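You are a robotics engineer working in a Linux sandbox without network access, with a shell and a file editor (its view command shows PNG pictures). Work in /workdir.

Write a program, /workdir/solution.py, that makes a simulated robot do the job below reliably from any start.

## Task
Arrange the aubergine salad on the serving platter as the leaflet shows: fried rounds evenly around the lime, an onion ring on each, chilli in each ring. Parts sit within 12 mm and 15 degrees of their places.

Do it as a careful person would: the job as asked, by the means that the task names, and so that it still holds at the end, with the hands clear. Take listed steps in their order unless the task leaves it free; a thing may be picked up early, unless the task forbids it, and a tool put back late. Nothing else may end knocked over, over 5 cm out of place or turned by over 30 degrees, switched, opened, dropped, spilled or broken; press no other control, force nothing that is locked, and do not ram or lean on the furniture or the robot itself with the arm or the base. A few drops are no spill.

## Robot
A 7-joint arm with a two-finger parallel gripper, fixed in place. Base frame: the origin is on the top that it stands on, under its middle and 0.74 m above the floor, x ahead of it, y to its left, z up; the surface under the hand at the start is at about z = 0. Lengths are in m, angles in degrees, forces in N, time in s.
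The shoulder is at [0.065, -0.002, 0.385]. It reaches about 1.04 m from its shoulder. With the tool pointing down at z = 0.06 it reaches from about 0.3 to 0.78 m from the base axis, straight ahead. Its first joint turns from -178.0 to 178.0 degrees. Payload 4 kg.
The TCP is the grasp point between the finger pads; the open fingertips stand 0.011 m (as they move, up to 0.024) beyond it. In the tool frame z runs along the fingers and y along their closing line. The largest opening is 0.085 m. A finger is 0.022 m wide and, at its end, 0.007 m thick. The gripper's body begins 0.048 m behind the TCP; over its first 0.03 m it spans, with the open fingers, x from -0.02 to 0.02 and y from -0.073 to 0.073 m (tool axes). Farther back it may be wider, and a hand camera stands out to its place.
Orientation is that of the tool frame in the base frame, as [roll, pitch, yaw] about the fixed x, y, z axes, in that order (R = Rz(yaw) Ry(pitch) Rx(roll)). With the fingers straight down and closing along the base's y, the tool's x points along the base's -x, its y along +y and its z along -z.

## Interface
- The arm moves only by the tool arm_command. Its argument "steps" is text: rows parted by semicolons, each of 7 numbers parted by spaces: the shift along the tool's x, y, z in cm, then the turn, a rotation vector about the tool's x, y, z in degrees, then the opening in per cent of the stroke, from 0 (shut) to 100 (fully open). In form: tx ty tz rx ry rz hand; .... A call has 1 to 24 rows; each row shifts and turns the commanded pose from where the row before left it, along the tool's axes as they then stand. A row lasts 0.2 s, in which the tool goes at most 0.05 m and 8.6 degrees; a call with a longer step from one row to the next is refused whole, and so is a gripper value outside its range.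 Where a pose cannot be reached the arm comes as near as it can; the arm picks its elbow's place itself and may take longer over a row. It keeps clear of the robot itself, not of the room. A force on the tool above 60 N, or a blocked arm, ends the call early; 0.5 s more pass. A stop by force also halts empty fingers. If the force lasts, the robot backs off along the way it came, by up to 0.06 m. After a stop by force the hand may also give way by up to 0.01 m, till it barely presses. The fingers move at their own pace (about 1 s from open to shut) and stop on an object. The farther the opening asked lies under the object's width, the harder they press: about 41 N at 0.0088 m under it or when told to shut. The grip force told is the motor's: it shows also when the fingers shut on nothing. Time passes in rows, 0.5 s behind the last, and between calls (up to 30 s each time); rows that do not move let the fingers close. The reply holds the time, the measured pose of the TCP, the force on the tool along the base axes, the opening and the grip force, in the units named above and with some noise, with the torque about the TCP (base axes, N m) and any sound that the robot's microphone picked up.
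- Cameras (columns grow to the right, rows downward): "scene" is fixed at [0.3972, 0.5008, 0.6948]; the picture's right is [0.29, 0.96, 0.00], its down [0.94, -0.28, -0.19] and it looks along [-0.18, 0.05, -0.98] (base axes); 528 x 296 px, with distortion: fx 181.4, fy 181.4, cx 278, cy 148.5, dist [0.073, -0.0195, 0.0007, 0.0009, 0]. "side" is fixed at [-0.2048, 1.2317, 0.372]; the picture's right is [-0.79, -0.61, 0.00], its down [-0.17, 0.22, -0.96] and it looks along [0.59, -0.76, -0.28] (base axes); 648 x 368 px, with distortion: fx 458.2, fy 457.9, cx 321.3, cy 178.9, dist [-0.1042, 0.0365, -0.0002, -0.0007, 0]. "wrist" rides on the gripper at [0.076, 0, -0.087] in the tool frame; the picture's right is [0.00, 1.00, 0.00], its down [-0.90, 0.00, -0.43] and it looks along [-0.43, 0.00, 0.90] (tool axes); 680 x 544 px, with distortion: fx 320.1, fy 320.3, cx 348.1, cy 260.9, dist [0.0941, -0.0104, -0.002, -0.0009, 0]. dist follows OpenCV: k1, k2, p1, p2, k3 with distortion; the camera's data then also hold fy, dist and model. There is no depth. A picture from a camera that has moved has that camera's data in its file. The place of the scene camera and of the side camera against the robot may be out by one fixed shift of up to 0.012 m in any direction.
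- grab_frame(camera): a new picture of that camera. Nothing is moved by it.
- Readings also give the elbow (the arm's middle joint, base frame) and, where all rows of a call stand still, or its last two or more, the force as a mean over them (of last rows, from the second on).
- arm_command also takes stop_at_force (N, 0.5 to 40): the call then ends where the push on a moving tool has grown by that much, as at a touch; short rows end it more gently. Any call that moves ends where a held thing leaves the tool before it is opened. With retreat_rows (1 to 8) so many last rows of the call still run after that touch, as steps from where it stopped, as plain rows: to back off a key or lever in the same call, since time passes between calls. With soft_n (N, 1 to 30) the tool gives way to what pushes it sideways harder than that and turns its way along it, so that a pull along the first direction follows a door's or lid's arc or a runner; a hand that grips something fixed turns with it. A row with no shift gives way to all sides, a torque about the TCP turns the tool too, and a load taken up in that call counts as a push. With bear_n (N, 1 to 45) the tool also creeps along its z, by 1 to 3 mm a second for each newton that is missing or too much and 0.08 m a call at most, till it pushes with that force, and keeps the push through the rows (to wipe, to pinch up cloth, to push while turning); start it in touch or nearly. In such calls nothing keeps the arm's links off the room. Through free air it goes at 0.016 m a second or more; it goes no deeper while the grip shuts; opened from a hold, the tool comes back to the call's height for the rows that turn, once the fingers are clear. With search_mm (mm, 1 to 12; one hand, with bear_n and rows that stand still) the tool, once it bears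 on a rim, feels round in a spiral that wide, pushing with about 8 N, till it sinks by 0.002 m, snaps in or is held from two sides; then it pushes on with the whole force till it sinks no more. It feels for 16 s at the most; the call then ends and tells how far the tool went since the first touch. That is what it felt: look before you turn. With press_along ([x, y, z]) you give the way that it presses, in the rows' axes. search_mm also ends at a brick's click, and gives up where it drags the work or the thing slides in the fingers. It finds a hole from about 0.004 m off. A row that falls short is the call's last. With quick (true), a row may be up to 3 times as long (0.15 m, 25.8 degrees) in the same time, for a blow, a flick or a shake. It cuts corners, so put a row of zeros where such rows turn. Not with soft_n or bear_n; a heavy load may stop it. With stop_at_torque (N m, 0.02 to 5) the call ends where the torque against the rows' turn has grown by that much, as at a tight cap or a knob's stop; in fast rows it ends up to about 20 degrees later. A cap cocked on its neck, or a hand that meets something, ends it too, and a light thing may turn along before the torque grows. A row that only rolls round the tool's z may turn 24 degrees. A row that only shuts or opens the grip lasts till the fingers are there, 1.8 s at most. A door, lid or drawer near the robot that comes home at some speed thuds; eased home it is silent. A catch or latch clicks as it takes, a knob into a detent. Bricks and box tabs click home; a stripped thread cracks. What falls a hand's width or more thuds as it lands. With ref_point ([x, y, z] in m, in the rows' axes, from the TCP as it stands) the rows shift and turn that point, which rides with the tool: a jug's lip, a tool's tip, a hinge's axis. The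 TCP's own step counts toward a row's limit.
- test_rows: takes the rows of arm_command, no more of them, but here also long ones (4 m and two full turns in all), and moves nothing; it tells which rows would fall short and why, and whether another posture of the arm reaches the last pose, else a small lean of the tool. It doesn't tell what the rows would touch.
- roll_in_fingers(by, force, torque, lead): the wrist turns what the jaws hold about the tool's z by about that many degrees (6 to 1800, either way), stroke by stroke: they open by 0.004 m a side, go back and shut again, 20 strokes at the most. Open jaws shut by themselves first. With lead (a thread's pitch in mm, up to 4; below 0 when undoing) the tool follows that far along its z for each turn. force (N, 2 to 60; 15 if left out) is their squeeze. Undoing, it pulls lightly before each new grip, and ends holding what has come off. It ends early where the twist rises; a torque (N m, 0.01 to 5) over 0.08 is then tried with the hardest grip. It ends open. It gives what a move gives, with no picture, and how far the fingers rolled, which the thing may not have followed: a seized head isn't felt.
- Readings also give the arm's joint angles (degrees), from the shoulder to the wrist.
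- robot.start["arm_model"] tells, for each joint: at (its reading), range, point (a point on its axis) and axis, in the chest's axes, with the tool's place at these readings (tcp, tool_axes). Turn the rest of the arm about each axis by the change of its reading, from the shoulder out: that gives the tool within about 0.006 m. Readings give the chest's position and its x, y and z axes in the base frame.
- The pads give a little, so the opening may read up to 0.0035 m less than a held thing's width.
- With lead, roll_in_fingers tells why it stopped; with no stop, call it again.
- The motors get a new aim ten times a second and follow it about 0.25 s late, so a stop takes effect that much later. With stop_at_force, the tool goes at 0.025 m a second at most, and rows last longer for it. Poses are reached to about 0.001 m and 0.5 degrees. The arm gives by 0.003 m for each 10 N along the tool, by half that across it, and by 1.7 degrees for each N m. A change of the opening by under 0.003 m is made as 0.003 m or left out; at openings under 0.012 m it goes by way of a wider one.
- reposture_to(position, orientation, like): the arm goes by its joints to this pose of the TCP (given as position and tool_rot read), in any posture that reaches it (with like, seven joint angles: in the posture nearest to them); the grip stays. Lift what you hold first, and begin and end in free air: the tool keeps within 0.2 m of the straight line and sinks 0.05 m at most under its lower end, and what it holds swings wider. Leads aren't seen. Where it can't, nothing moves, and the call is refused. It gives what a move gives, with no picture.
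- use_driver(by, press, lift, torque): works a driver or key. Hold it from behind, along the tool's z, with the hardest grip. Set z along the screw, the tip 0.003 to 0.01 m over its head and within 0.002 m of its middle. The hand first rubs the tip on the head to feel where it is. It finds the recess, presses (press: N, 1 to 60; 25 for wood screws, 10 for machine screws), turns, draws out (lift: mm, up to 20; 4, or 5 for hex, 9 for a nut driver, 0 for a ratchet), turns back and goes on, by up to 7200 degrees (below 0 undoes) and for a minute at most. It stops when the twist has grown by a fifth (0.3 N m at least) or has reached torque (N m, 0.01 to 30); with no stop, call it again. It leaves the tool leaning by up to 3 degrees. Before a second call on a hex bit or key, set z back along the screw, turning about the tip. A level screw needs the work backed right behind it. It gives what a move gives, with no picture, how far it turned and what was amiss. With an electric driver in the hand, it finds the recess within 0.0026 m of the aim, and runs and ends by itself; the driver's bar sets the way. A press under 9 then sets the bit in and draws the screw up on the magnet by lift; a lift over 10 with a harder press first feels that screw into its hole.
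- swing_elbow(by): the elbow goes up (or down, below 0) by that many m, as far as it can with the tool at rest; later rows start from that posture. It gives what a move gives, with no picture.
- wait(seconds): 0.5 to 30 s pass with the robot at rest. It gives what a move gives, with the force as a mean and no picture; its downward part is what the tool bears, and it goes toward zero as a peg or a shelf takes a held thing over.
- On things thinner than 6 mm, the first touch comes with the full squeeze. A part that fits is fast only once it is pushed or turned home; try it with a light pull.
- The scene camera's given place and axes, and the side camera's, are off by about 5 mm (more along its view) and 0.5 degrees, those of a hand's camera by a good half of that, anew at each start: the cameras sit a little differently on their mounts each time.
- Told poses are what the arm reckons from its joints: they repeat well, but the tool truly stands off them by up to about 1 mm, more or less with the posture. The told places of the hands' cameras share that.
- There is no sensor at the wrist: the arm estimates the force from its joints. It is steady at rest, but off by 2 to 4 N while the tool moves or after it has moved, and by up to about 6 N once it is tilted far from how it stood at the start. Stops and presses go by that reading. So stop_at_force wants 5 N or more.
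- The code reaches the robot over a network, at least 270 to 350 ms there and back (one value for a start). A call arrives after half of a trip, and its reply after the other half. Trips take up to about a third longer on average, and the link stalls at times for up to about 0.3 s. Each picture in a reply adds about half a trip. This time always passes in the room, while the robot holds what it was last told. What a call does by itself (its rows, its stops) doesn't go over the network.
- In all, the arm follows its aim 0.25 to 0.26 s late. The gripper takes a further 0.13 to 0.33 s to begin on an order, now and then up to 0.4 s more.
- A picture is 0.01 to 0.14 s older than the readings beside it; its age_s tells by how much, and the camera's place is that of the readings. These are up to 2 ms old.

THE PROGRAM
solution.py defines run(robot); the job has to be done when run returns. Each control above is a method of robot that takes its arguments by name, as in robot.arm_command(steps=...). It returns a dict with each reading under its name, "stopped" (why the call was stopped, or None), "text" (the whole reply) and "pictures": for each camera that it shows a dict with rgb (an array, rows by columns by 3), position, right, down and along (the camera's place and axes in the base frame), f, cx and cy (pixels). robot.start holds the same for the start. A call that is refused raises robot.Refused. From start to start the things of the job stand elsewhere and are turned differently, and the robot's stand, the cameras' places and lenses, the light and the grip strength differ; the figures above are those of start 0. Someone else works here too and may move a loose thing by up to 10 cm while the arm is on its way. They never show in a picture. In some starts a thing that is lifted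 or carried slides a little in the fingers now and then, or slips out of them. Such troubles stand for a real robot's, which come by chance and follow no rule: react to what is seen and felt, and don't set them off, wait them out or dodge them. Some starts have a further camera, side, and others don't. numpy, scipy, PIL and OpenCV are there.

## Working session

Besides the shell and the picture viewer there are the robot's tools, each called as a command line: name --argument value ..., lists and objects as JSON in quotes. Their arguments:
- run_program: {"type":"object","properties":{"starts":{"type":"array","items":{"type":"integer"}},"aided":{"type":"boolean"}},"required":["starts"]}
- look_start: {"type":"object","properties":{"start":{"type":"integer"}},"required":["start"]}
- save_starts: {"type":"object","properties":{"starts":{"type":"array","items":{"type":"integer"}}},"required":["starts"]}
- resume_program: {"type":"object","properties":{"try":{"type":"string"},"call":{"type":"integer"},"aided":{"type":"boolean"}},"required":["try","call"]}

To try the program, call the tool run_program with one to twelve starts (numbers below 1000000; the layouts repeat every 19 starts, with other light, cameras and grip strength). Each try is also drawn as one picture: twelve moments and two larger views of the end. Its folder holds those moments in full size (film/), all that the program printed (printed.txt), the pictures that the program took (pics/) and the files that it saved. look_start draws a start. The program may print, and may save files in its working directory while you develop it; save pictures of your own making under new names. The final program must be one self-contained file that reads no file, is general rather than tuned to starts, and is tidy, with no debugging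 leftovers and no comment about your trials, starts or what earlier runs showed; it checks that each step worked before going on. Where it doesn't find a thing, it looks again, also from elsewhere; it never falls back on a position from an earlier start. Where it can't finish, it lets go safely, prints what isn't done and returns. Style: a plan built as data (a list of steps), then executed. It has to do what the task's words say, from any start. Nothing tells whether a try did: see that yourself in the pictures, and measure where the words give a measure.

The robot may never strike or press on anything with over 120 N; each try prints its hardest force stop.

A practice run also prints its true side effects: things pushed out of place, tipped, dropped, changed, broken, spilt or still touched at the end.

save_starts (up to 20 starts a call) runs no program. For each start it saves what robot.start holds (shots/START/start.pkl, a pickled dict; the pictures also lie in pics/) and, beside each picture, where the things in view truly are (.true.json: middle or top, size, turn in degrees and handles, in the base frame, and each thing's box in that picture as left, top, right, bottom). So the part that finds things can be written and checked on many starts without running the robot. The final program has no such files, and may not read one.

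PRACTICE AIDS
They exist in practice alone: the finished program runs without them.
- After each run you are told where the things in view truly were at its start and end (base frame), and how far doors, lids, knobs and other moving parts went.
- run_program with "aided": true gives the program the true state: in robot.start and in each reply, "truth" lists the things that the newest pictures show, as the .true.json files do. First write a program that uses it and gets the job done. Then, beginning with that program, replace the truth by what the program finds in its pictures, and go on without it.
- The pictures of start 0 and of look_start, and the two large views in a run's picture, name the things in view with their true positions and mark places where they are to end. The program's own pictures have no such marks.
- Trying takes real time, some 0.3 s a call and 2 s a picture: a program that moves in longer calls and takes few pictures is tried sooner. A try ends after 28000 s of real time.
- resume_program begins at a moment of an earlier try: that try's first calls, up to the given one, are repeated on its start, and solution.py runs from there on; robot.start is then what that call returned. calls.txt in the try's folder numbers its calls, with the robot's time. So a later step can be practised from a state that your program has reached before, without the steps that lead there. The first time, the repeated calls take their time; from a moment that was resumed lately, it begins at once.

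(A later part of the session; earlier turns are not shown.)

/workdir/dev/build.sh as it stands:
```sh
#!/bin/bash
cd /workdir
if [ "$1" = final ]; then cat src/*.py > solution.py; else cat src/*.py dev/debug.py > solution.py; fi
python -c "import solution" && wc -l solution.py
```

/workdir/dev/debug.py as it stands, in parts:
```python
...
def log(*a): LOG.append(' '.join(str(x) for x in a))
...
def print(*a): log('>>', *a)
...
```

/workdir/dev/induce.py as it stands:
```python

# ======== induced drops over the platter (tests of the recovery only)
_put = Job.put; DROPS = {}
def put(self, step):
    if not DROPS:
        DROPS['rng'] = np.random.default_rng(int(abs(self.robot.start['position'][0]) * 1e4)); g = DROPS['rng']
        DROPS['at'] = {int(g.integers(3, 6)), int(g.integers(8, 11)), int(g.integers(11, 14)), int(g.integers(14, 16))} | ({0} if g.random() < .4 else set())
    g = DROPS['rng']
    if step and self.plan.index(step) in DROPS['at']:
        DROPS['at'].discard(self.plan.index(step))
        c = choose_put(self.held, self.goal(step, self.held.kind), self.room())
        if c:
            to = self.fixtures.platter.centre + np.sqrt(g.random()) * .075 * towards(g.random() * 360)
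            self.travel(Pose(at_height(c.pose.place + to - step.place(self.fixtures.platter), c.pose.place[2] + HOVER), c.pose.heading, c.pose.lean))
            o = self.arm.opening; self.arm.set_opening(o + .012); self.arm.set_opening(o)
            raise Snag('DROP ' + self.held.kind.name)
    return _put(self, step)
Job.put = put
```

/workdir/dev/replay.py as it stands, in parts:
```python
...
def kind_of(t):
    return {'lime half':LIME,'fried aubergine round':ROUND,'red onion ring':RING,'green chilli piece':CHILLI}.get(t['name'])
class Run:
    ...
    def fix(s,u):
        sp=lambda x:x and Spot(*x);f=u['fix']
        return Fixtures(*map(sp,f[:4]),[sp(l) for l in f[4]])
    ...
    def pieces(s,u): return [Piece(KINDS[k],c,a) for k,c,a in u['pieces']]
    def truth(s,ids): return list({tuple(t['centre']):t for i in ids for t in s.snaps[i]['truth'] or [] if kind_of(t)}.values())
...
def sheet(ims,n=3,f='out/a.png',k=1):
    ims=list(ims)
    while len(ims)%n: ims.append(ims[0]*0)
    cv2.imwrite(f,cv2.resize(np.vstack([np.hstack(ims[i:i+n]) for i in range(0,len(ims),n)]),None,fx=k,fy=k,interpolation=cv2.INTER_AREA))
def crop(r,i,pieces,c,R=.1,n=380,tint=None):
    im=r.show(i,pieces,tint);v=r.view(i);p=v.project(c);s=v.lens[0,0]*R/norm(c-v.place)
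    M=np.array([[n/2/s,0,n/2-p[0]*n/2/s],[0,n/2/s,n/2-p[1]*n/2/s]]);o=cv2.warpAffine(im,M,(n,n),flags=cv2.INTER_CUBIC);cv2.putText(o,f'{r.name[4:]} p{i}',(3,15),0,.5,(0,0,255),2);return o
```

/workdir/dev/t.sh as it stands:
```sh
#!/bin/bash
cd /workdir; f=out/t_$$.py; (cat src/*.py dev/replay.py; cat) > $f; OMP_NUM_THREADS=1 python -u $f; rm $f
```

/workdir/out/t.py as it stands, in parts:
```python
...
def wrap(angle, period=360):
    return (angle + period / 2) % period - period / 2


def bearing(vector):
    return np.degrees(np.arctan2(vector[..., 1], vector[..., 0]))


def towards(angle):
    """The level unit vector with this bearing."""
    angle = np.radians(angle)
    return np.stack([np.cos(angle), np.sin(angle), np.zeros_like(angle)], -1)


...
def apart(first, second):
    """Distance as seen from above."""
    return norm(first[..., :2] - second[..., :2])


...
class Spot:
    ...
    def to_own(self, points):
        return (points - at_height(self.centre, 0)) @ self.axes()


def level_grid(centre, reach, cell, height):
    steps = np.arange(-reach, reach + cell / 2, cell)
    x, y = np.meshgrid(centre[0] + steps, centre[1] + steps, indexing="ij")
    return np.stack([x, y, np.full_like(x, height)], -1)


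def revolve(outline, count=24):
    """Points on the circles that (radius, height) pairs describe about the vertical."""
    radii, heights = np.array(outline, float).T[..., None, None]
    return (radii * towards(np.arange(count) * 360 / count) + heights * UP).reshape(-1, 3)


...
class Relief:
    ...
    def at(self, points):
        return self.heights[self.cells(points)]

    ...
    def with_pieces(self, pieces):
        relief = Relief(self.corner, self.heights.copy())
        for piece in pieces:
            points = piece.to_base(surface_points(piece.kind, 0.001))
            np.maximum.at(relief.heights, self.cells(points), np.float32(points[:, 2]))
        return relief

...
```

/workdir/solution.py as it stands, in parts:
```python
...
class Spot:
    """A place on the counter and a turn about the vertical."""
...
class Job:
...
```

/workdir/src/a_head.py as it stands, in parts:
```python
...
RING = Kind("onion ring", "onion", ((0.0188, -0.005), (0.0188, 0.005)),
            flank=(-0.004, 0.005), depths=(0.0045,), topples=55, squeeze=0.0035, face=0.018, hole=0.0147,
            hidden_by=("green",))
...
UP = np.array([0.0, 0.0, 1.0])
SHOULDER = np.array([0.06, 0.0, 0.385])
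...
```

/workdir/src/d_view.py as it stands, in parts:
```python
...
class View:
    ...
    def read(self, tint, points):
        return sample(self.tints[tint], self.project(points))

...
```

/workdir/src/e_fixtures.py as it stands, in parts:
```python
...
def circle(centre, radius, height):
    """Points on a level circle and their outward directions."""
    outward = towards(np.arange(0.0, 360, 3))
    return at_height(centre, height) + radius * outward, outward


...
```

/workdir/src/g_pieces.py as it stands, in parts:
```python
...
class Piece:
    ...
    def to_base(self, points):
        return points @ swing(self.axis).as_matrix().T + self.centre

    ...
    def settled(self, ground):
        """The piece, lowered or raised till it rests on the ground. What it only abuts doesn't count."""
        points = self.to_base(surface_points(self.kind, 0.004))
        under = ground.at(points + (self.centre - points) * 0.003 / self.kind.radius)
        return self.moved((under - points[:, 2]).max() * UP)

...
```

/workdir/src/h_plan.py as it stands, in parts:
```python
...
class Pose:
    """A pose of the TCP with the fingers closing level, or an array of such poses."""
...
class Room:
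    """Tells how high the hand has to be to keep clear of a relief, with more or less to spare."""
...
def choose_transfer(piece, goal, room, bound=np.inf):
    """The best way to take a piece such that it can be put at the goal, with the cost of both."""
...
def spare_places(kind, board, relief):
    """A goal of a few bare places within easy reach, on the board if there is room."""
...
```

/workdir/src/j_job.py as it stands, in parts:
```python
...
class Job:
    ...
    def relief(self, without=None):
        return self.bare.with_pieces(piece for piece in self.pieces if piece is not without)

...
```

```bash
cd /workdir && cat > dev/reach.py <<'E'
rng=np.random.default_rng(1);N=0;bad=[];ims=[]
for d in os.environ['RUNS'].split():
    r=Run(d);u=r.upd[0];F=r.fix(u);P=r.pieces(u);bare=F.relief()
    g=F.board.to_base(level_grid((0,0),.45,.003,0));im=cv2.cvtColor(np.uint8(np.clip(np.sqrt(bare.with_pieces(P).at(g))*500,0,255)),cv2.COLOR_GRAY2BGR)
    for p in P:
        rel=bare.with_pieces([q for q in P if q is not p]);room=Room(rel,Pose(UP,0.,0.),[]);goal=spare_places(p.kind,F.board,rel)
        for k in range(4):
            c=p.centre+rng.uniform(.05,.1)*towards(rng.uniform(0,360))
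            pts=c+revolve([(p.kind.radius+.008,0),(p.kind.radius/2,0)])
            if np.ptp(rel.at(pts))>.001 or rel.at(c)>.0125: continue
            q=Piece(p.kind,c).settled(rel);ch=choose_transfer(q,goal,room,12) or choose_transfer(q,goal,room);N+=1
            o=F.board.to_own(c);cv2.circle(im,(int(o[1]/.003+150),int(o[0]/.003+150)),3,(0,255,0) if ch.cost<12 else (0,200,255) if ch else (0,0,255),-1)
            if ch.cost>12: bad.append((d[9:],p.kind.name[:5],(o*1000).round().tolist()[:2],round(float(apart(c,SHOULDER)),2),round(float(ch.cost),0)))
    ims.append(im)
print(N,*bad,sep='\n');sheet(ims,len(ims),os.environ['O'])
E
(cat dev/reach.py | O=out/r1.png RUNS="016_start4 016_start6 016_start8 016_start9 016_start12" timeout 570 dev/t.sh > out/s1.txt 2>&1 & cat dev/reach.py | O=out/r2.png RUNS="016_start13 016_start14 016_start15 018_start30 018_start19" timeout 570 dev/t.sh > out/s2.txt 2>&1; wait); cat out/s1.txt out/s2.txt; python -c "
import cv2,numpy as np;cv2.imwrite('out/a.png',np.vstack([cv2.imread(f'out/r{i}.png') for i in (1,2)]))"
```

```text
144
('6', 'onion', [323.0, -20.0], 0.72, inf)
117
```

View /workdir/out/a.png

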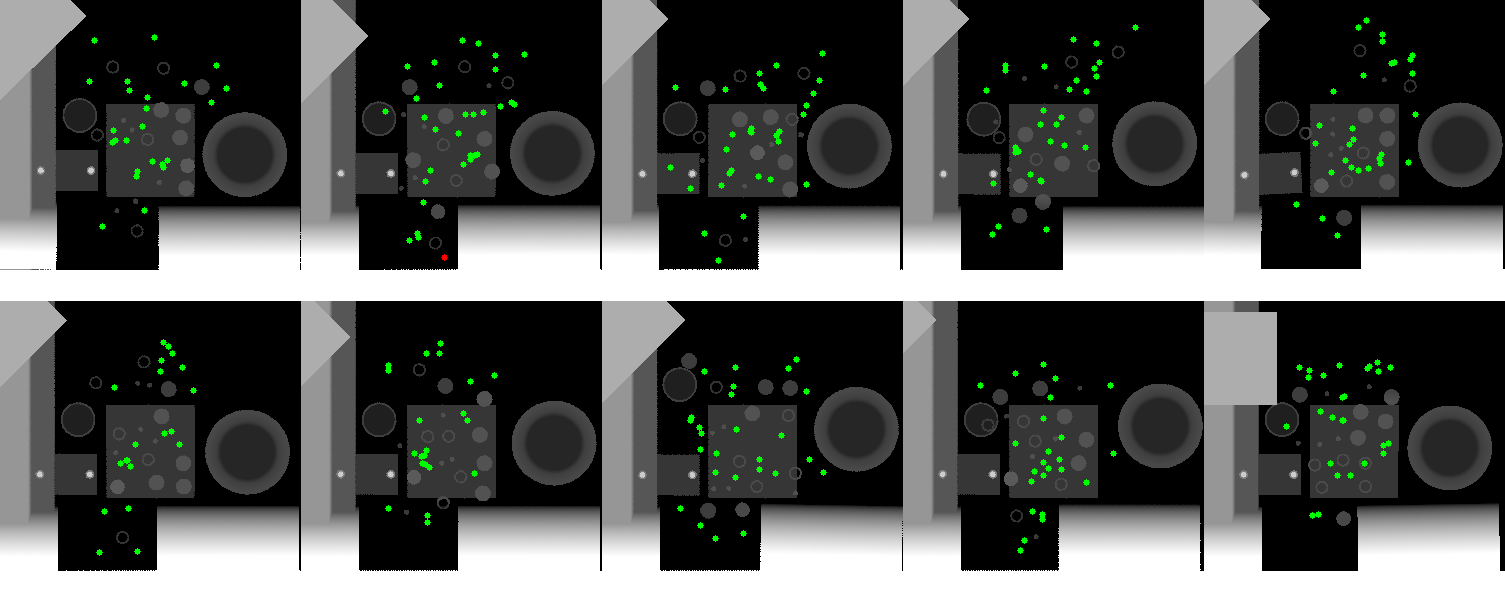

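```bash
cd /workdir && cat > dev/shift.py <<'E'

# ======== a wrong belief about the platter's place (tests of the recovery only)
_put2 = Job.put; SHIFTS = {2: (.06, 0), 7: (.012, 0), 13: (.09, 15)}
def put2(self, step):
    if step and self.plan.index(step) in SHIFTS:
        d, yaw = SHIFTS.pop(self.plan.index(step)); old = self.fixtures.platter
        new = Spot(old.centre + d * towards(self.fixtures.board.yaw + 180), old.yaw + yaw)
        for p in self.pieces:
            if apart(p.centre, old.centre) < .11: p.centre = new.to_base(old.to_own(p.centre))
        self.fixtures.platter = new; self.bare = self.fixtures.relief(); log('    SHIFT', d)
    return _put2(self, step)
Job.put = put2
E
dev/build.sh && cat dev/induce.py dev/shift.py >> solution.py; sed -i "s/_print('.n'.join(l\[:200\] for l in LOG if l.startswith(('>>', 'END', 'Trace')))\[-700:\])/_print(' '.join(l[:200].replace('>> Trying again: ', '') for l in LOG if l.startswith(('>>', 'END', 'Trace')))[-500:])/" dev/debug.py solution.py; tail -1 dev/debug.py
```

```text
1766 solution.py
    _print(' '.join(l[:200].replace('>> Trying again: ', '') for l in LOG if l.startswith(('>>', 'END', 'Trace')))[-500:])
```

run_program --starts '[25,27,28,31,32,33,34,37]' --aided true

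```text
start 25: the program ran to its end; ended at 1526 s after 625 calls; force stops 0; side effects: none; picture: runs/019_start25/film.png
truly, at the start (base frame, m): serving platter middle [0.78, 0.372, 0.011], turned -137.0 degrees; lime half middle [0.661, 0.006, 0.011], turned 53.0 degrees; fried aubergine round middle [0.474, 0.226, 0.019], turned -151.0 degrees; red onion ring middle [0.722, -0.066, 0.005], turned -53.0 degrees; green chilli piece middle [0.503, 0.381, 0.007], turned -173.0 degrees; fried aubergine round middle [0.605, 0.259, 0.019], turned 26.0 degrees; red onion ring middle [0.53, 0.158, 0.017], turned -74.0 degrees; green chilli piece middle [0.451, 0.157, 0.019], turned -94.0 degrees; fried aubergine round middle [0.69, 0.205, 0.019], turned -33.0 degrees; red onion ring middle [0.634, 0.11, 0.017], turned 61.0 degrees; green chilli piece middle [0.54, 0.03, 0.019], turned -5.0 degrees; fried aubergine round middle [0.5, 0.063, 0.019], turned -126.0 degrees; red onion ring middle [0.41, 0.37, 0.005], turned -34.0 degrees; green chilli piece middle [0.534, -0.022, 0.007], turned -44.0 degrees; fried aubergine round middle [0.337, 0.21, 0.007], turned -132.0 degrees; red onion ring middle [0.536, 0.427, 0.005], turned 31.0 degrees
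truly, at the end (base frame, m): serving platter middle [0.78, 0.372, 0.011], turned -137.0 degrees; lime half middle [0.781, 0.372, 0.017], turned 79.0 degrees; fried aubergine round middle [0.818, 0.33, 0.013], turned 174.0 degrees; red onion ring middle [0.832, 0.396, 0.026], turned -18.0 degrees; green chilli piece middle [0.753, 0.324, 0.027], turned -50.0 degrees; fried aubergine round middle [0.773, 0.43, 0.013], turned 61.0 degrees; red onion ring middle [0.754, 0.323, 0.026], turned -107.0 degrees; green chilli piece middle [0.777, 0.429, 0.027], turned -42.0 degrees; fried aubergine round middle [0.832, 0.397, 0.013], turned -25.0 degrees; red onion ring middle [0.819, 0.33, 0.026], turned 73.0 degrees; green chilli piece middle [0.832, 0.397, 0.027], turned 97.0 degrees; fried aubergine round middle [0.727, 0.383, 0.013], turned -42.0 degrees; red onion ring middle [0.727, 0.384, 0.026], turned -59.0 degrees; green chilli piece middle [0.727, 0.38, 0.027], turned 176.0 degrees; fried aubergine round middle [0.753, 0.323, 0.013], turned -154.0 degrees; red onion ring middle [0.774, 0.43, 0.026], turned -7.0 degrees
the platter isn't where it was. DROP fried round. the platter isn't where it was. DROP onion ring. DROP chilli piece. the platter isn't where it was. DROP chilli piece. >> The salad is arranged. END robot time 1525.8 cpu 373 pics 213

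start 27: the program ran to its end; ended at 1937 s after 799 calls; force stops 0; side effects: none; picture: runs/019_start27/film.png
truly, at the start (base frame, m): serving platter middle [0.792, 0.344, 0.011], turned -132.0 degrees; lime half middle [0.61, 0.135, 0.023], turned 139.0 degrees; fried aubergine round middle [0.368, 0.166, 0.007], turned -97.0 degrees; red onion ring middle [0.411, 0.26, 0.005], turned -31.0 degrees; fried aubergine round middle [0.757, 0.126, 0.019], turned -70.0 degrees; red onion ring middle [0.455, 0.045, 0.005], turned 172.0 degrees; green chilli piece middle [0.623, 0.183, 0.019], turned -58.0 degrees; fried aubergine round middle [0.69, 0.174, 0.019], turned 97.0 degrees; red onion ring middle [0.728, -0.118, 0.005], turned 39.0 degrees; fried aubergine round middle [0.503, 0.168, 0.019], turned -139.0 degrees; red onion ring middle [0.541, 0.402, 0.005], turned 21.0 degrees; green chilli piece middle [0.511, 0.002, 0.007], turned -174.0 degrees; fried aubergine round middle [0.563, 0.239, 0.019], turned -42.0 degrees; red onion ring middle [0.613, 0.28, 0.017], turned 32.0 degrees; green chilli piece middle [0.665, 0.265, 0.007], turned 131.0 degrees
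truly, at the end (base frame, m): serving platter middle [0.792, 0.344, 0.011], turned -132.0 degrees; lime half middle [0.792, 0.344, 0.017], turned 153.0 degrees; fried aubergine round middle [0.738, 0.351, 0.013], turned -127.0 degrees; red onion ring middle [0.769, 0.294, 0.026], turned -55.0 degrees; green chilli piece middle [0.833, 0.305, 0.027], turned 112.0 degrees; fried aubergine round middle [0.841, 0.372, 0.013], turned -55.0 degrees; red onion ring middle [0.737, 0.351, 0.026], turned -180.0 degrees; green chilli piece middle [0.779, 0.403, 0.027], turned -49.0 degrees; fried aubergine round middle [0.769, 0.294, 0.013], turned 133.0 degrees; red onion ring middle [0.841, 0.373, 0.026], turned 73.0 degrees; green chilli piece middle [0.84, 0.376, 0.027], turned 2.0 degrees; fried aubergine round middle [0.78, 0.401, 0.013], turned -35.0 degrees; red onion ring middle [0.78, 0.401, 0.026], turned 10.0 degrees; green chilli piece middle [0.768, 0.292, 0.027], turned 59.0 degrees; fried aubergine round middle [0.834, 0.306, 0.013], turned -66.0 degrees; red onion ring middle [0.833, 0.306, 0.026], turned -7.0 degrees
DROP lime half. the platter isn't where it was. DROP fried round. the platter isn't where it was. DROP onion ring. DROP chilli piece. the piece isn't where it was. the piece isn't where it was. the platter isn't where it was. the piece isn't where it was. DROP chilli piece. >> The salad is arranged. END robot time 1936.6 cpu 488 pics 271

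start 28: the program ran to its end; ended at 1930 s after 791 calls; force stops 0; side effects: onion ring broken; picture: runs/019_start28/film.png
truly, at the start (base frame, m): serving platter middle [0.796, 0.358, 0.011], turned -125.0 degrees; lime half middle [0.6, -0.015, 0.023], turned -45.0 degrees; fried aubergine round middle [0.591, 0.273, 0.019], turned -45.0 degrees; red onion ring middle [0.453, 0.041, 0.005], turned -56.0 degrees; green chilli piece middle [0.412, 0.067, 0.011], turned 98.0 degrees; fried aubergine round middle [0.682, -0.002, 0.015], turned -110.0 degrees; red onion ring middle [0.446, 0.355, 0.005], turned -163.0 degrees; green chilli piece middle [0.542, -0.005, 0.019], turned 55.0 degrees; fried aubergine round middle [0.661, -0.081, 0.007], turned 43.0 degrees; red onion ring middle [0.712, 0.182, 0.017], turned -15.0 degrees; green chilli piece middle [0.611, 0.222, 0.019], turned 75.0 degrees; fried aubergine round middle [0.641, 0.12, 0.019], turned -136.0 degrees; red onion ring middle [0.525, 0.474, 0.005], turned 21.0 degrees; green chilli piece middle [0.381, 0.22, 0.007], turned 50.0 degrees; fried aubergine round middle [0.502, 0.103, 0.019], turned -132.0 degrees; red onion ring middle [0.578, 0.073, 0.017], turned -89.0 degrees
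truly, at the end (base frame, m): serving platter middle [0.796, 0.358, 0.011], turned -125.0 degrees; lime half middle [0.795, 0.359, 0.017], turned 24.0 degrees; fried aubergine round middle [0.842, 0.325, 0.013], turned -68.0 degrees; red onion ring middle [0.741, 0.356, 0.026], turned -100.0 degrees; green chilli piece middle [0.78, 0.304, 0.027], turned 102.0 degrees; fried aubergine round middle [0.842, 0.392, 0.013], turned -69.0 degrees; red onion ring middle [0.78, 0.413, 0.026], turned -177.0 degrees; green chilli piece middle [0.739, 0.359, 0.027], turned -124.0 degrees; fried aubergine round middle [0.779, 0.304, 0.013], turned 153.0 degrees; red onion ring middle [0.843, 0.392, 0.026], turned -9.0 degrees; green chilli piece middle [0.842, 0.394, 0.027], turned 63.0 degrees; fried aubergine round middle [0.78, 0.413, 0.013], turned -84.0 degrees; red onion ring middle [0.843, 0.325, 0.026], turned -35.0 degrees; green chilli piece middle [0.78, 0.414, 0.027], turned 19.0 degrees; fried aubergine round middle [0.74, 0.358, 0.013], turned -147.0 degrees; red onion ring middle [0.78, 0.304, 0.026], turned -75.0 degrees
DROP lime half. the piece isn't where it was. the platter isn't where it was. the piece isn't where it was. DROP fried round. the platter isn't where it was. DROP onion ring. DROP chilli piece. nothing is between the fingers. the platter isn't where it was. stopped in row 7: the held thing left the tool; the commanded pose is now the measured one. >> The salad is arranged. END robot time 1929.9 cpu 479 pics 266

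start 31: the program ran to its end; ended at 3198 s after 1133 calls; force stops 0; side effects: none; picture: runs/019_start31/film.png
truly, at the start (base frame, m): serving platter middle [0.808, 0.365, 0.011], turned 137.0 degrees; lime half middle [0.6, -0.015, 0.023], turned -45.0 degrees; fried aubergine round middle [0.591, 0.273, 0.019], turned -45.0 degrees; red onion ring middle [0.456, 0.063, 0.012], turned 27.0 degrees; green chilli piece middle [0.554, 0.07, 0.019], turned 59.0 degrees; fried aubergine round middle [0.641, 0.224, 0.019], turned 26.0 degrees; red onion ring middle [0.643, 0.048, 0.017], turned 157.0 degrees; green chilli piece middle [0.515, 0.118, 0.019], turned 90.0 degrees; fried aubergine round middle [0.731, 0.132, 0.019], turned -22.0 degrees; red onion ring middle [0.619, 0.142, 0.017], turned -160.0 degrees; green chilli piece middle [0.563, 0.106, 0.019], turned -20.0 degrees; fried aubergine round middle [0.716, -0.036, 0.007], turned 153.0 degrees; red onion ring middle [0.395, 0.352, 0.005], turned -90.0 degrees; green chilli piece middle [0.509, 0.342, 0.007], turned -76.0 degrees; fried aubergine round middle [0.544, 0.226, 0.019], turned -121.0 degrees; red onion ring middle [0.576, 0.383, 0.005], turned -177.0 degrees
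truly, at the end (base frame, m): serving platter middle [0.808, 0.365, 0.011], turned 137.0 degrees; lime half middle [0.81, 0.367, 0.017], turned -21.0 degrees; fried aubergine round middle [0.604, 0.165, 0.019], turned 157.0 degrees; red onion ring middle [0.771, 0.323, 0.026], turned 34.0 degrees; green chilli piece middle [0.865, 0.379, 0.027], turned 73.0 degrees; fried aubergine round middle [0.816, 0.422, 0.013], turned 48.0 degrees; red onion ring middle [0.841, 0.314, 0.026], turned 173.0 degrees; green chilli piece middle [0.515, 0.118, 0.019], turned 90.0 degrees; fried aubergine round middle [0.865, 0.376, 0.013], turned -8.0 degrees; red onion ring middle [0.539, 0.215, 0.017], turned -155.0 degrees; green chilli piece middle [0.563, 0.106, 0.019], turned -20.0 degrees; fried aubergine round middle [0.769, 0.325, 0.013], turned -152.0 degrees; red onion ring middle [0.574, 0.023, 0.017], turned 168.0 degrees; green chilli piece middle [0.789, 0.443, 0.013], turned 21.0 degrees; fried aubergine round middle [0.842, 0.314, 0.013], turned 179.0 degrees; red onion ring middle [0.866, 0.378, 0.026], turned 169.0 degrees
s. the piece didn't come up. the piece isn't where it was. the piece didn't come up. the piece didn't come up. stopped in row 15: the held thing left the tool; the commanded pose is now the measured one. DROP chilli piece. the piece can't be taken as planned. >> Stopping: what is needed can't be found or taken. Not done: fried round at 18 degrees, onion ring at 306 degrees, onion ring at 18 degrees, chilli piece at 306 degrees, chilli piece at 162 degrees, END robot time 3197.5 cpu 1009 pics 384

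start 32: the program ran to its end; ended at 1304 s after 460 calls; force stops 0; side effects: none; picture: runs/019_start32/film.png
truly, at the start (base frame, m): serving platter middle [0.803, 0.334, 0.011], turned 133.0 degrees; lime half middle [0.6, -0.015, 0.023], turned -45.0 degrees; fried aubergine round middle [0.502, 0.3, 0.007], turned 141.0 degrees; red onion ring middle [0.334, 0.158, 0.005], turned 179.0 degrees; green chilli piece middle [0.524, 0.053, 0.019], turned 165.0 degrees; fried aubergine round middle [0.673, 0.077, 0.019], turned -123.0 degrees; red onion ring middle [0.607, 0.107, 0.017], turned -3.0 degrees; green chilli piece middle [0.527, 0.154, 0.019], turned 141.0 degrees; fried aubergine round middle [0.69, 0.174, 0.019], turned 97.0 degrees; red onion ring middle [0.718, -0.112, 0.005], turned -106.0 degrees; green chilli piece middle [0.424, 0.246, 0.007], turned 73.0 degrees; fried aubergine round middle [0.74, 0.125, 0.019], turned 168.0 degrees; red onion ring middle [0.392, 0.305, 0.005], turned -32.0 degrees; green chilli piece middle [0.583, 0.162, 0.019], turned 17.0 degrees; fried aubergine round middle [0.544, 0.226, 0.019], turned -121.0 degrees; red onion ring middle [0.491, 0.1, 0.017], turned 165.0 degrees
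truly, at the end (base frame, m): serving platter middle [0.803, 0.334, 0.011], turned 133.0 degrees; lime half middle [0.803, 0.335, 0.017], turned 1.0 degrees; fried aubergine round middle [0.828, 0.283, 0.013], turned 94.0 degrees; red onion ring middle [0.755, 0.362, 0.026], turned 135.0 degrees; green chilli piece middle [0.524, 0.053, 0.019], turned 165.0 degrees; fried aubergine round middle [0.814, 0.389, 0.013], turned -92.0 degrees; red onion ring middle [0.815, 0.39, 0.026], turned -15.0 degrees; green chilli piece middle [0.527, 0.154, 0.019], turned 141.0 degrees; fried aubergine round middle [0.755, 0.362, 0.013], turned 31.0 degrees; red onion ring middle [0.861, 0.342, 0.026], turned -75.0 degrees; green chilli piece middle [0.424, 0.246, 0.007], turned 73.0 degrees; fried aubergine round middle [0.86, 0.341, 0.013], turned -179.0 degrees; red onion ring middle [0.827, 0.282, 0.026], turned -53.0 degrees; green chilli piece middle [0.583, 0.162, 0.019], turned 17.0 degrees; fried aubergine round middle [0.763, 0.296, 0.013], turned -103.0 degrees; red onion ring middle [0.815, 0.243, 0.019], turned 169.0 degrees
the platter isn't where it was. DROP fried round. the platter isn't where it was. DROP onion ring. >> Stopping: what is needed can't be found or taken. Not done: onion ring at 90 degrees, chilli piece at 234 degrees, chilli piece at 306 degrees, chilli piece at 162 degrees, chilli piece at 18 degre END robot time 1304.3 cpu 491 pics 176

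start 33: the program ran to its end; ended at 2478 s after 967 calls; force stops 0; side effects: none; picture: runs/019_start33/film.png
truly, at the start (base frame, m): serving platter middle [0.795, 0.435, 0.011], turned -49.0 degrees; lime half middle [0.571, 0.066, 0.023], turned -46.0 degrees; fried aubergine round middle [0.443, 0.326, 0.007], turned 16.0 degrees; red onion ring middle [0.513, 0.181, 0.017], turned -154.0 degrees; green chilli piece middle [0.613, 0.185, 0.019], turned 109.0 degrees; fried aubergine round middle [0.62, 0.295, 0.019], turned 148.0 degrees; red onion ring middle [0.669, 0.166, 0.017], turned 110.0 degrees; green chilli piece middle [0.6, 0.154, 0.019], turned 179.0 degrees; fried aubergine round middle [0.69, 0.245, 0.019], turned 97.0 degrees; red onion ring middle [0.557, 0.226, 0.017], turned -127.0 degrees; green chilli piece middle [0.501, 0.259, 0.019], turned -55.0 degrees; fried aubergine round middle [0.75, 0.178, 0.019], turned -51.0 degrees; red onion ring middle [0.354, 0.305, 0.005], turned 108.0 degrees; green chilli piece middle [0.629, -0.024, 0.007], turned -30.0 degrees; fried aubergine round middle [0.554, 0.381, 0.014], turned -86.0 degrees; red onion ring middle [0.686, 0.074, 0.012], turned -111.0 degrees
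truly, at the end (base frame, m): serving platter middle [0.795, 0.435, 0.011], turned -49.0 degrees; lime half middle [0.796, 0.436, 0.017], turned 58.0 degrees; fried aubergine round middle [0.773, 0.489, 0.013], turned 95.0 degrees; red onion ring middle [0.844, 0.405, 0.026], turned -164.0 degrees; green chilli piece middle [0.836, 0.477, 0.027], turned 100.0 degrees; fried aubergine round middle [0.838, 0.472, 0.013], turned 153.0 degrees; red onion ring middle [0.739, 0.432, 0.026], turned 69.0 degrees; green chilli piece middle [0.703, 0.527, 0.007], turned -138.0 degrees; fried aubergine round middle [0.843, 0.405, 0.013], turned 86.0 degrees; red onion ring middle [0.774, 0.49, 0.026], turned -111.0 degrees; green chilli piece middle [0.773, 0.492, 0.027], turned -48.0 degrees; fried aubergine round middle [0.782, 0.382, 0.013], turned -66.0 degrees; red onion ring middle [0.783, 0.382, 0.026], turned 93.0 degrees; green chilli piece middle [0.783, 0.385, 0.027], turned -76.0 degrees; fried aubergine round middle [0.738, 0.431, 0.013], turned -162.0 degrees; red onion ring middle [0.838, 0.473, 0.026], turned -40.0 degrees
the platter isn't where it was. DROP fried round. the piece isn't where it was. the platter isn't where it was. DROP onion ring. DROP chilli piece. DROP chilli piece. >> Stopping: what is needed can't be found or taken. Not done: chilli piece at 234 degrees. END robot time 2477.7 cpu 694 pics 350

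start 34: the program ran to its end; ended at 2274 s after 943 calls; force stops 0; side effects: none; picture: runs/019_start34/film.png
truly, at the start (base frame, m): serving platter middle [0.733, 0.361, 0.011], turned -130.0 degrees; lime half middle [0.662, -0.051, 0.011], turned 91.0 degrees; fried aubergine round middle [0.234, 0.15, 0.007], turned 176.0 degrees; red onion ring middle [0.696, 0.138, 0.017], turned -98.0 degrees; green chilli piece middle [0.739, 0.097, 0.019], turned -43.0 degrees; fried aubergine round middle [0.452, 0.258, 0.007], turned 49.0 degrees; red onion ring middle [0.56, 0.246, 0.017], turned 128.0 degrees; green chilli piece middle [0.588, -0.034, 0.019], turned 113.0 degrees; fried aubergine round middle [0.591, -0.126, 0.007], turned -170.0 degrees; red onion ring middle [0.553, 0.045, 0.017], turned -51.0 degrees; green chilli piece middle [0.436, 0.048, 0.019], turned -64.0 degrees; fried aubergine round middle [0.505, 0.308, 0.007], turned -41.0 degrees; red onion ring middle [0.348, 0.153, 0.005], turned -1.0 degrees; green chilli piece middle [0.557, -0.067, 0.019], turned -152.0 degrees; fried aubergine round middle [0.479, 0.174, 0.019], turned -105.0 degrees; red onion ring middle [0.643, 0.029, 0.017], turned -95.0 degrees
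truly, at the end (base frame, m): serving platter middle [0.733, 0.361, 0.011], turned -130.0 degrees; lime half middle [0.733, 0.363, 0.017], turned 153.0 degrees; fried aubergine round middle [0.68, 0.365, 0.013], turned 171.0 degrees; red onion ring middle [0.783, 0.392, 0.026], turned -80.0 degrees; green chilli piece middle [0.722, 0.42, 0.027], turned -15.0 degrees; fried aubergine round middle [0.778, 0.325, 0.013], turned 18.0 degrees; red onion ring middle [0.722, 0.419, 0.026], turned 136.0 degrees; green chilli piece middle [0.783, 0.393, 0.027], turned 171.0 degrees; fried aubergine round middle [0.712, 0.31, 0.013], turned -165.0 degrees; red onion ring middle [0.714, 0.309, 0.026], turned -21.0 degrees; green chilli piece middle [0.679, 0.367, 0.027], turned -152.0 degrees; fried aubergine round middle [0.782, 0.392, 0.013], turned -48.0 degrees; red onion ring middle [0.68, 0.365, 0.026], turned 23.0 degrees; green chilli piece middle [0.78, 0.326, 0.027], turned -115.0 degrees; fried aubergine round middle [0.721, 0.418, 0.013], turned -64.0 degrees; red onion ring middle [0.778, 0.325, 0.026], turned -116.0 degrees
the piece isn't where it was. the platter isn't where it was. DROP fried round. the platter isn't where it was. DROP onion ring. the piece didn't come up. the piece didn't come up. the piece didn't come up. the piece didn't come up. DROP chilli piece. the platter isn't where it was. DROP chilli piece. stopped in row 5: the held thing left the tool; the commanded pose is now the measured one. >> The salad is arranged. END robot time 2274.1 cpu 561 pics 315

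start 37: the program ran to its end; ended at 1618 s after 625 calls; force stops 0; side effects: none; picture: runs/019_start37/film.png
truly, at the start (base frame, m): serving platter middle [0.804, 0.403, 0.011], turned -48.0 degrees; lime half middle [0.568, 0.073, 0.023], turned -59.0 degrees; fried aubergine round middle [0.369, 0.192, 0.007], turned 78.0 degrees; red onion ring middle [0.633, 0.178, 0.017], turned -9.0 degrees; fried aubergine round middle [0.522, 0.386, 0.007], turned -54.0 degrees; red onion ring middle [0.454, 0.433, 0.005], turned 57.0 degrees; green chilli piece middle [0.596, 0.374, 0.019], turned 38.0 degrees; fried aubergine round middle [0.759, 0.19, 0.019], turned 22.0 degrees; red onion ring middle [0.633, 0.307, 0.017], turned -1.0 degrees; green chilli piece middle [0.456, 0.089, 0.007], turned -155.0 degrees; fried aubergine round middle [0.64, 0.023, 0.014], turned 107.0 degrees; red onion ring middle [0.461, 0.252, 0.017], turned 50.0 degrees; green chilli piece middle [0.587, 0.52, 0.007], turned 65.0 degrees; fried aubergine round middle [0.501, 0.155, 0.019], turned -33.0 degrees; red onion ring middle [0.574, 0.253, 0.017], turned -77.0 degrees; green chilli piece middle [0.445, 0.197, 0.019], turned -51.0 degrees
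truly, at the end (base frame, m): serving platter middle [0.804, 0.403, 0.011], turned -48.0 degrees; lime half middle [0.805, 0.404, 0.017], turned 32.0 degrees; fried aubergine round middle [0.749, 0.398, 0.013], turned 133.0 degrees; red onion ring middle [0.783, 0.458, 0.026], turned 4.0 degrees; fried aubergine round middle [0.852, 0.376, 0.013], turned -48.0 degrees; red onion ring middle [0.794, 0.349, 0.026], turned 31.0 degrees; green chilli piece middle [0.754, 0.473, 0.016], turned 58.0 degrees; fried aubergine round middle [0.847, 0.441, 0.013], turned 36.0 degrees; red onion ring middle [0.854, 0.375, 0.026], turned -36.0 degrees; green chilli piece middle [0.456, 0.089, 0.007], turned -155.0 degrees; fried aubergine round middle [0.782, 0.458, 0.013], turned 176.0 degrees; red onion ring middle [0.75, 0.397, 0.026], turned 50.0 degrees; green chilli piece middle [0.848, 0.441, 0.027], turned 52.0 degrees; fried aubergine round middle [0.793, 0.35, 0.013], turned -11.0 degrees; red onion ring middle [0.848, 0.442, 0.026], turned -77.0 degrees; green chilli piece middle [0.445, 0.197, 0.019], turned -51.0 degrees
DROP lime half. the platter isn't where it was. DROP fried round. the piece didn't come up. the platter isn't where it was. DROP onion ring. DROP chilli piece. >> Stopping: what is needed can't be found or taken. Not done: chilli piece at 162 degrees, chilli piece at 306 degrees, chilli piece at 234 degrees. END robot time 1618.1 cpu 477 pics 232
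```

```bash
cd /workdir && python - <<'E'
import glob,re
for f in sorted(glob.glob('runs/01[6-9]*/log.txt')):
    t=open(f).read();F={}
    for o,w,n in re.findall(r'held grip ([\d.]+) ([\d.]+) ([\d.]+)',t):
        o=float(o);k='chilli' if o<20 else 'ring' if o<36 else 'lime' if o<39 else 'round'
        F.setdefault(k,[]).append(float(n))
    if '019' in f or max(F.get('ring',[0]))>12: print(f[5:16],{k:(min(v),sorted(v)[len(v)//2],max(v)) for k,v in F.items()})
E
grep -n -A14 'onion ring at' runs/019_start28/log.txt | grep -v 'held p' | grep -i 'onion ring at\|held grip\|!!\|>>' | cut -c1-130 | head -40; grep '!!' runs/019_start28/log.txt | cut -c1-60,100-200
```

```text
019_start25 {'lime': (8.4, 8.4, 8.8), 'round': (4.1, 8.6, 9.6), 'ring': (5.8, 8.2, 10.1), 'chilli': (7.3, 8.9, 12.1)}
019_start27 {'lime': (5.4, 5.6, 5.8), 'round': (2.1, 5.1, 5.8), 'ring': (3.5, 5.4, 6.1), 'chilli': (4.3, 5.6, 7.2)}
019_start28 {'lime': (8.4, 11.6, 12.0), 'round': (1.5, 7.9, 31.4), 'ring': (1.1, 7.2, 11.1), 'chilli': (7.0, 10.8, 14.2)}
019_start31 {'lime': (8.7, 8.9, 9.2), 'round': (1.0, 7.6, 11.1), 'ring': (4.2, 6.2, 11.3), 'chilli': (11.4, 12.6, 12.8)}
019_start32 {'lime': (5.4, 5.8, 6.2), 'round': (3.0, 5.4, 6.2), 'ring': (2.6, 6.8, 8.3)}
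019_start33 {'lime': (7.7, 8.6, 9.3), 'round': (0.7, 7.7, 31.8), 'ring': (4.8, 6.8, 9.6), 'chilli': (6.3, 9.1, 11.0)}
019_start34 {'lime': (6.0, 6.8, 7.3), 'round': (2.6, 6.4, 23.0), 'ring': (1.0, 6.2, 7.5), 'chilli': (5.4, 6.5, 8.1)}
019_start37 {'lime': (8.3, 8.7, 9.2), 'round': (1.3, 5.7, 35.4), 'ring': (4.9, 6.9, 8.4), 'chilli': (7.2, 7.9, 9.4)}
105:[258 t608] onion ring at 162 degrees: onion[45, 120, 17]t0 direct cost 2.6 lean 30 tw 0 z 39.9
107-    held grip 34.1 0.0361 5.4
108-    held grip 34.1 0.0361 6.2
110-    held grip 34.1 0.0361 6.2
113:[277 t652] onion ring at 90 degrees: onion[-294, 194, 5]t0 direct cost 2.3 lean 25 tw 0 z 28.0
115-    held grip 34.1 0.0367 7.2
116-    held grip 34.1 0.0364 7.0
119-    held grip 34.1 0.0364 7.0
122->> Trying again: the platter isn't where it was.
123-    held grip 34.1 0.0364 7.0
125-    held grip 34.1 0.0364 7.6
131:[303 t710] onion ring at 90 degrees: onion[-90, -9, 19]t5 direct cost 3.8 lean 30 tw 0 z 41.3
133-    held grip 34.1 0.0364 8.0
134-    held grip 34.1 0.0364 7.4
136-    held grip 34.1 0.0364 7.1
139:[322 t754] onion ring at 234 degrees: onion[-266, 55, 5]t0 direct cost 2.9 lean 30 tw 0 z 27.9
141-    held grip 34.1 0.0364 8.3
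142-    held grip 34.1 0.0364 8.6
144-    held grip 34.1 0.0364 8.0
147:[341 t796] onion ring at 18 degrees: onion[28, -52, 17]t0 direct cost 2.3 lean 15 tw 0 z 39.6
149-    held grip 34.1 0.0364 9.3
150-    held grip 34.1 0.0364 8.7
152-    held grip 34.1 0.0364 8.7
155:[360 t837] onion ring at 306 degrees: onion[-39, -164, 5]t0 direct cost 4.2 lean 10 tw 12 z 28.5
157-    !! 367 arm_command stopped in row 2: the held thing left the tool; the commanded pose is now the measured one None [0.2, -
158-    held grip 34.1 0.0356 5.7
159-    held grip 33.4 0.0347 10.3
160-    held grip 33.4 0.0347 10.6
162->> Trying again: DROP onion ring.
165:[382 t889] onion ring at 306 degrees: onion[-29, 262, 26]t0 direct cost 5.3 lean 30 tw 71 z 51.4
168-    held grip 34.1 0.0364 10.8
169-    held grip 34.1 0.0364 11.1
171-    held grip 34.1 0.0367 10.8
177-    held grip 10.4 0.0132 14.2
178-    held grip 10.4 0.0132 14.0
201:[482 t1122] onion ring at 162 degrees: fried[-12, 361, 14]t0 ASIDE cost 11.4 lean 45 tw 52 z 34.7
203-    held grip 43.8 0.0456 5.6
204-    held grip 43.8 0.0456 4.7
206-    held grip 43.8 0.0456 5.3
211-    held grip 10.4 0.0129 9.7
    !! 164 arm_command stopped in row 2: the held thing lefte measured one None [-0.1, -0.8, 1.9]
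    !! 184 arm_command stopped in row 2: the held thing lefte measured one None [-0.1, -1.3, 0.1]
    !! 246 arm_command stopped in row 1: the held thing lefte measured one None [-0.5, 0.4, 0.9]
    !! 367 arm_command stopped in row 2: the held thing lefte measured one None [0.2, -0.3, 0.9]
    !! 430 arm_command stopped in row 2: the held thing lefte measured one None [-0.3, -0.5, 0.2]
    !! 432 arm_command stopped in row 3: the held thing lefte measured one None [0.1, 0.0, -1.2]
    !! 525 arm_command stopped in row 11: the held thing lefhe measured one None [-2.0, 1.3, 4.6]
    !! 567 arm_command stopped in row 2: the held thing lefte measured one None [-0.5, 0.6, 1.4]
    !! 693 arm_command stopped in row 7: the held thing lefte measured one None [0.4, -0.7, 1.6]
```

```bash
cd /workdir && cat - <<'E' | dev/t.sh
ims=[]
for s in (31,32,33,37):
    r=Run(f'019_start{s}');u=r.upd[-1];F=r.fix(u)
    T=[t for t in r.truth(u['views']) if .065<apart(np.array(t['centre']),F.platter.centre)<.15];print(s,[(t['name'][:9],t['centre'],t['tilt'],round(apart(np.array(t['centre']),F.platter.centre),3)) for t in T])
    c=np.array(T[0]['centre']);P=[p for p in r.pieces(u) if apart(p.centre,c)<.02];print([(p.kind.name,p.centre*1000,p.tilt,wrap(bearing(p.axis)-bearing(c-SHOULDER))) for p in P])
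    ims+=[crop(r,u['views'][k],P,c,.09,300) for k in (4,6)]
sheet(ims,4)
r=Run('019_start28');print({k for s in r.snaps for t in s['truth'] for k in t},{tuple(t['size']) for s in r.snaps for t in s['truth'] if kind_of(t) is RING})
E
```

```text
31 [('green chi', [0.789, 0.443, 0.013], 178, np.float64(0.079))]
[('chilli piece', array([787.85, 443.52,  14.81]), np.float64(0.0), np.float64(-31.286286664927758))]
32 [('red onion', [0.815, 0.243, 0.019], 155, np.float64(0.093))]
[]
33 [('green chi', [0.703, 0.527, 0.007], 90, np.float64(0.128))]
[('chilli piece', array([699.53, 528.79,   9.31]), np.float64(76.42224382897199), np.float64(107.882667377264))]
37 [('green chi', [0.754, 0.473, 0.016], 41, np.float64(0.087))]
[('chilli piece', array([755.07, 472.43,  17.27]), np.float64(39.16837242969039), np.float64(-99.95188653887024))]
{'foot_top_z', 'centre', 'yaw', 'tilt', 'name', 'size'} {(0.038, 0.037, 0.01)}
```

View /workdir/out/a.png

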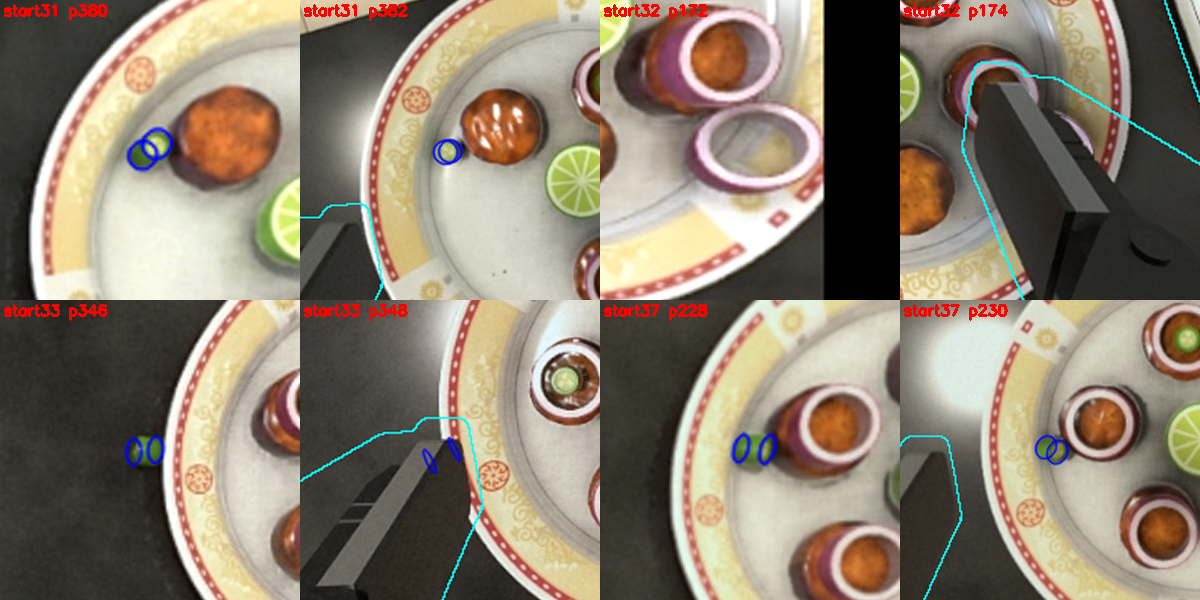

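```bash
cd /workdir && ls runs/019_start28; sed -n '155,290p' runs/019_start28/log.txt | grep -v 'held p' | sed -E 's/\[[ 0-9.]+\]\[[ 0-9.]+\]//g; s/; the commanded.*None//; s/err \[[^]]*\]//; s/, /,/g; s/^ +/ /' | awk '{ if ($1=="held" && p=="held") {printf " %s",$5} else {printf "\n%s",substr($0,1,150)}; p=$1}' | head -100; grep -c . runs/019_start28/calls.txt; grep -i 'crack\|snap\|sound' runs/019_start28/calls.txt runs/019_start28/printed.txt | head
```

```text
calls.txt
dbg.pkl
film
film.png
log.txt
pics
printed.txt
solution.py

[360 t837] onion ring at 306 degrees: onion[-39,-164,5]t0 direct cost 4.2 lean 10 tw 12 z 28.5
 lower lean 5 tw 11 z 26.4  F [0.2,-0.4,1.1]
 !! 367 arm_command stopped in row 2: the held thing left the tool [0.2,-0.3,0.9]
 held grip 34.1 0.0356 5.7 10.3 10.6
>> Trying again: DROP onion ring.
 u40 [126,127] gone fried[-11,362,14]t0 onion[-11,361,26]t0 new fried[-11,366,16]t0 onion[-11,359,28]t0 onion[-29,263,26]t0
 u41 [128,129] gone fried[-11,366,16]t0 onion[-11,359,28]t0 new fried[-11,362,14]t0 onion[-11,361,26]t0
[382 t889] onion ring at 306 degrees: onion[-29,262,26]t0 direct cost 5.3 lean 30 tw 71 z 51.4
 u42 [130,131] gone fried[38,314,14]t0 new fried[37,317,14]t0
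 lower lean 30 tw 71 z 51.2  F [1.8,-1.2,3.3]
 held grip 34.1 0.0364 10.8 11.1 10.8
 lower lean 30 tw 0 z 53.5  F [0.2,-0.1,1.3]
 u43 [134,135] gone fried[37,317,14]t0 new fried[38,314,14]t0
[401 t932] chilli piece at 162 degrees: chilli[-55,77,19]t0 direct cost 9.1 lean 35 tw 0 z 40.9
 lower lean 35 tw 0 z 40.9  F [-0.7,-0.7,1.9]
 held grip 10.4 0.0132 14.2 14.0
>> Trying again: DROP chilli piece.
 u45 [139,140] gone new chilli[-37,376,13]t0
[422 t984] chilli piece at 162 degrees: onion[-10,361,26]t0 ASIDE cost 3.0 lean 35 tw 0 z 48.6
 lower lean 35 tw 0 z 48.6  F [-0.4,-0.2,0.3]
 !! 430 arm_command stopped in row 2: the held thing left the tool [-0.3,-0.5,0.2]
 held grip 33.4 0.0347 4.0 8.7
 !! 432 arm_command stopped in row 3: the held thing left the tool [0.1,0.0,-1.2]
 held grip 32.7 0.04 1.1
>> Trying again: nothing is between the fingers.
 HOME [25,80,-6,38,10,28,-5]
 u48 [145,146] gone new onion[-10,361,26]t0
[448 t1042] chilli piece at 162 degrees: onion[-10,362,26]t0 ASIDE cost 3.0 lean 35 tw 0 z 48.6
 lower lean 35 tw 0 z 48.6  F [0.1,0.1,0.3]
 held grip 32.0 0.0328 5.1 5.0 5.1
 lower lean 30 tw 0 z 42.7  F [-1.0,-1.7,2.5]
 u51 [153,154] gone chilli[58,-133,19]t0 onion[0,-60,21]t5 new onion[1,-61,17]t0 chilli[62,-136,6]t0
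[482 t1122] onion ring at 162 degrees: fried[-12,361,14]t0 ASIDE cost 11.4 lean 45 tw 52 z 34.7
 lower lean 50 tw 53 z 32.6  F [0.2,-0.1,4.0]
 held grip 43.8 0.0456 5.6 4.7 5.3
 lower lean 45 tw -0 z 42.0  F [-1.3,1.0,2.2]
[513 t1198] fried round at 162 degrees: chilli[-38,376,13]t0 ASIDE cost 4.5 lean 35 tw 25 z 38.9
 lower lean 35 tw 25 z 38.6  F [0.4,0.5,3.0]
 held grip 10.4 0.0129 9.7 9.3 10.0
 !! 525 arm_command stopped in row 11: the held thing left the tool [-2.0,1.3,4.6]
 lower lean 35 tw -0 z 45.6  F [-2.8,0.5,7.1]
 u61 [177,178] gone chilli[-40,1,23]t0 new chilli[-40,1,19]t0
[537 t1250] fried round at 162 degrees: fried[-101,50,20]t0 direct cost 3.5 lean 25 tw 0 z 38.9
 lower lean 25 tw 0 z 38.9  F [0.3,-0.2,3.3]
 held grip 43.8 0.0451 5.9 5.8 5.7
 lower lean 30 tw 12 z 37.2  F [0.9,0.0,2.8]
 u64 [185,186] gone fried[-12,360,18]t5 new fried[-11,361,14]t0
[556 t1295] onion ring at 162 degrees: onion[1,-61,17]t0 direct cost 3.1 lean 35 tw 0 z 39.6
 u65 [187,188] gone chilli[62,-136,6]t0 new chilli[57,-133,19]t0
 lower lean 35 tw 0 z 39.6  F [0.0,0.1,2.3]
 !! 567 arm_command stopped in row 2: the held thing left the tool [-0.5,0.6,1.4]
 held grip 31.3 0.0333 7.0 11.0 6.9 6.3
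 lower lean 35 tw -0 z 50.0  F [0.5,-0.1,2.3]
[580 t1347] chilli piece at 162 degrees: chilli[-40,1,19]t0 direct cost 9.1 lean 35 tw 0 z 40.9
 lower lean 35 tw 0 z 40.9  F [0.1,-1.0,2.4]
 held grip 10.4 0.0123 11.7 11.8 11.9
 lower lean 35 tw -0 z 59.9  F [0.3,-0.2,1.7]
 u68 [197,198] gone chilli[-11,361,38]t0 new chilli[-13,362,27]t0
[599 t1398] chilli piece at 90 degrees: chilli[-191,7,6]t0 direct cost 10.4 lean 30 tw 0 z 29.3
 lower lean 30 tw 0 z 29.3  F [-0.3,0.0,2.8]
 held grip 10.4 0.0129 13.0 13.5 13.0
 lower lean 30 tw -36 z 60.3  F [-0.6,0.9,0.6]
 u70 [203,204] gone chilli[37,313,37]t0 new chilli[37,316,27]t0
[618 t1452] chilli piece at 234 degrees: chilli[-216,-88,6]t0 direct cost 10.1 lean 20 tw 0 z 29.4
 lower lean 20 tw 0 z 29.4  F [-0.3,-0.6,3.1]
 held grip 10.4 0.0132 10.3 10.8
 SHIFT 0.09
 held grip 10.4 0.0132 10.6
 platter shift [208] inf
>> Trying again: the platter isn't where it was.
 held grip 10.4 0.0132 10.6 10.0
 lower lean 20 tw -0 z 42.6  F [-0.4,-0.1,2.8]
 u72 [211,212] gone lime[-111,303,17]t0 fried[-71,262,14]t0 fried[-138,255,14]t0 fried[-166,318,14]t0 fried[-117,362,14]t0 fried[-57,328,14]t0 onion[-
 platter shift [213,214] inf
SURVEY u73 pics..222 [1,5,4,5] platter r 0.818 []
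 u74 [223,224] gone new onion[7,254,26]t0
[664 t1590] chilli piece at 234 degrees: chilli[-1,-59,19]t0 direct cost 9.1 lean 30 tw 0 z 41.3
 lower lean 30 tw 0 z 41.3  F [-0.1,0.5,1.1]
 held grip 10.4 0.0129 9.8 10.3 10.2
 lower lean 30 tw -25 z 60.3  F [0.0,0.3,1.8]
 u76 [229,230] gone chilli[-70,330,37]t0 new chilli[-71,332,27]t0
[683 t1642] chilli piece at 18 degrees: chilli[57,-133,19]t0 direct cost 8.5 lean 5 tw -74 z 43.3
 lower lean 5 tw -74 z 43.3  F [1.4,-0.7,2.7]
 held grip 10.4 0.0137 13.2 12.7
 !! 693 arm_command stopped in row 7: the held thing left the tool [0.4,-0.7,1.6]791
```

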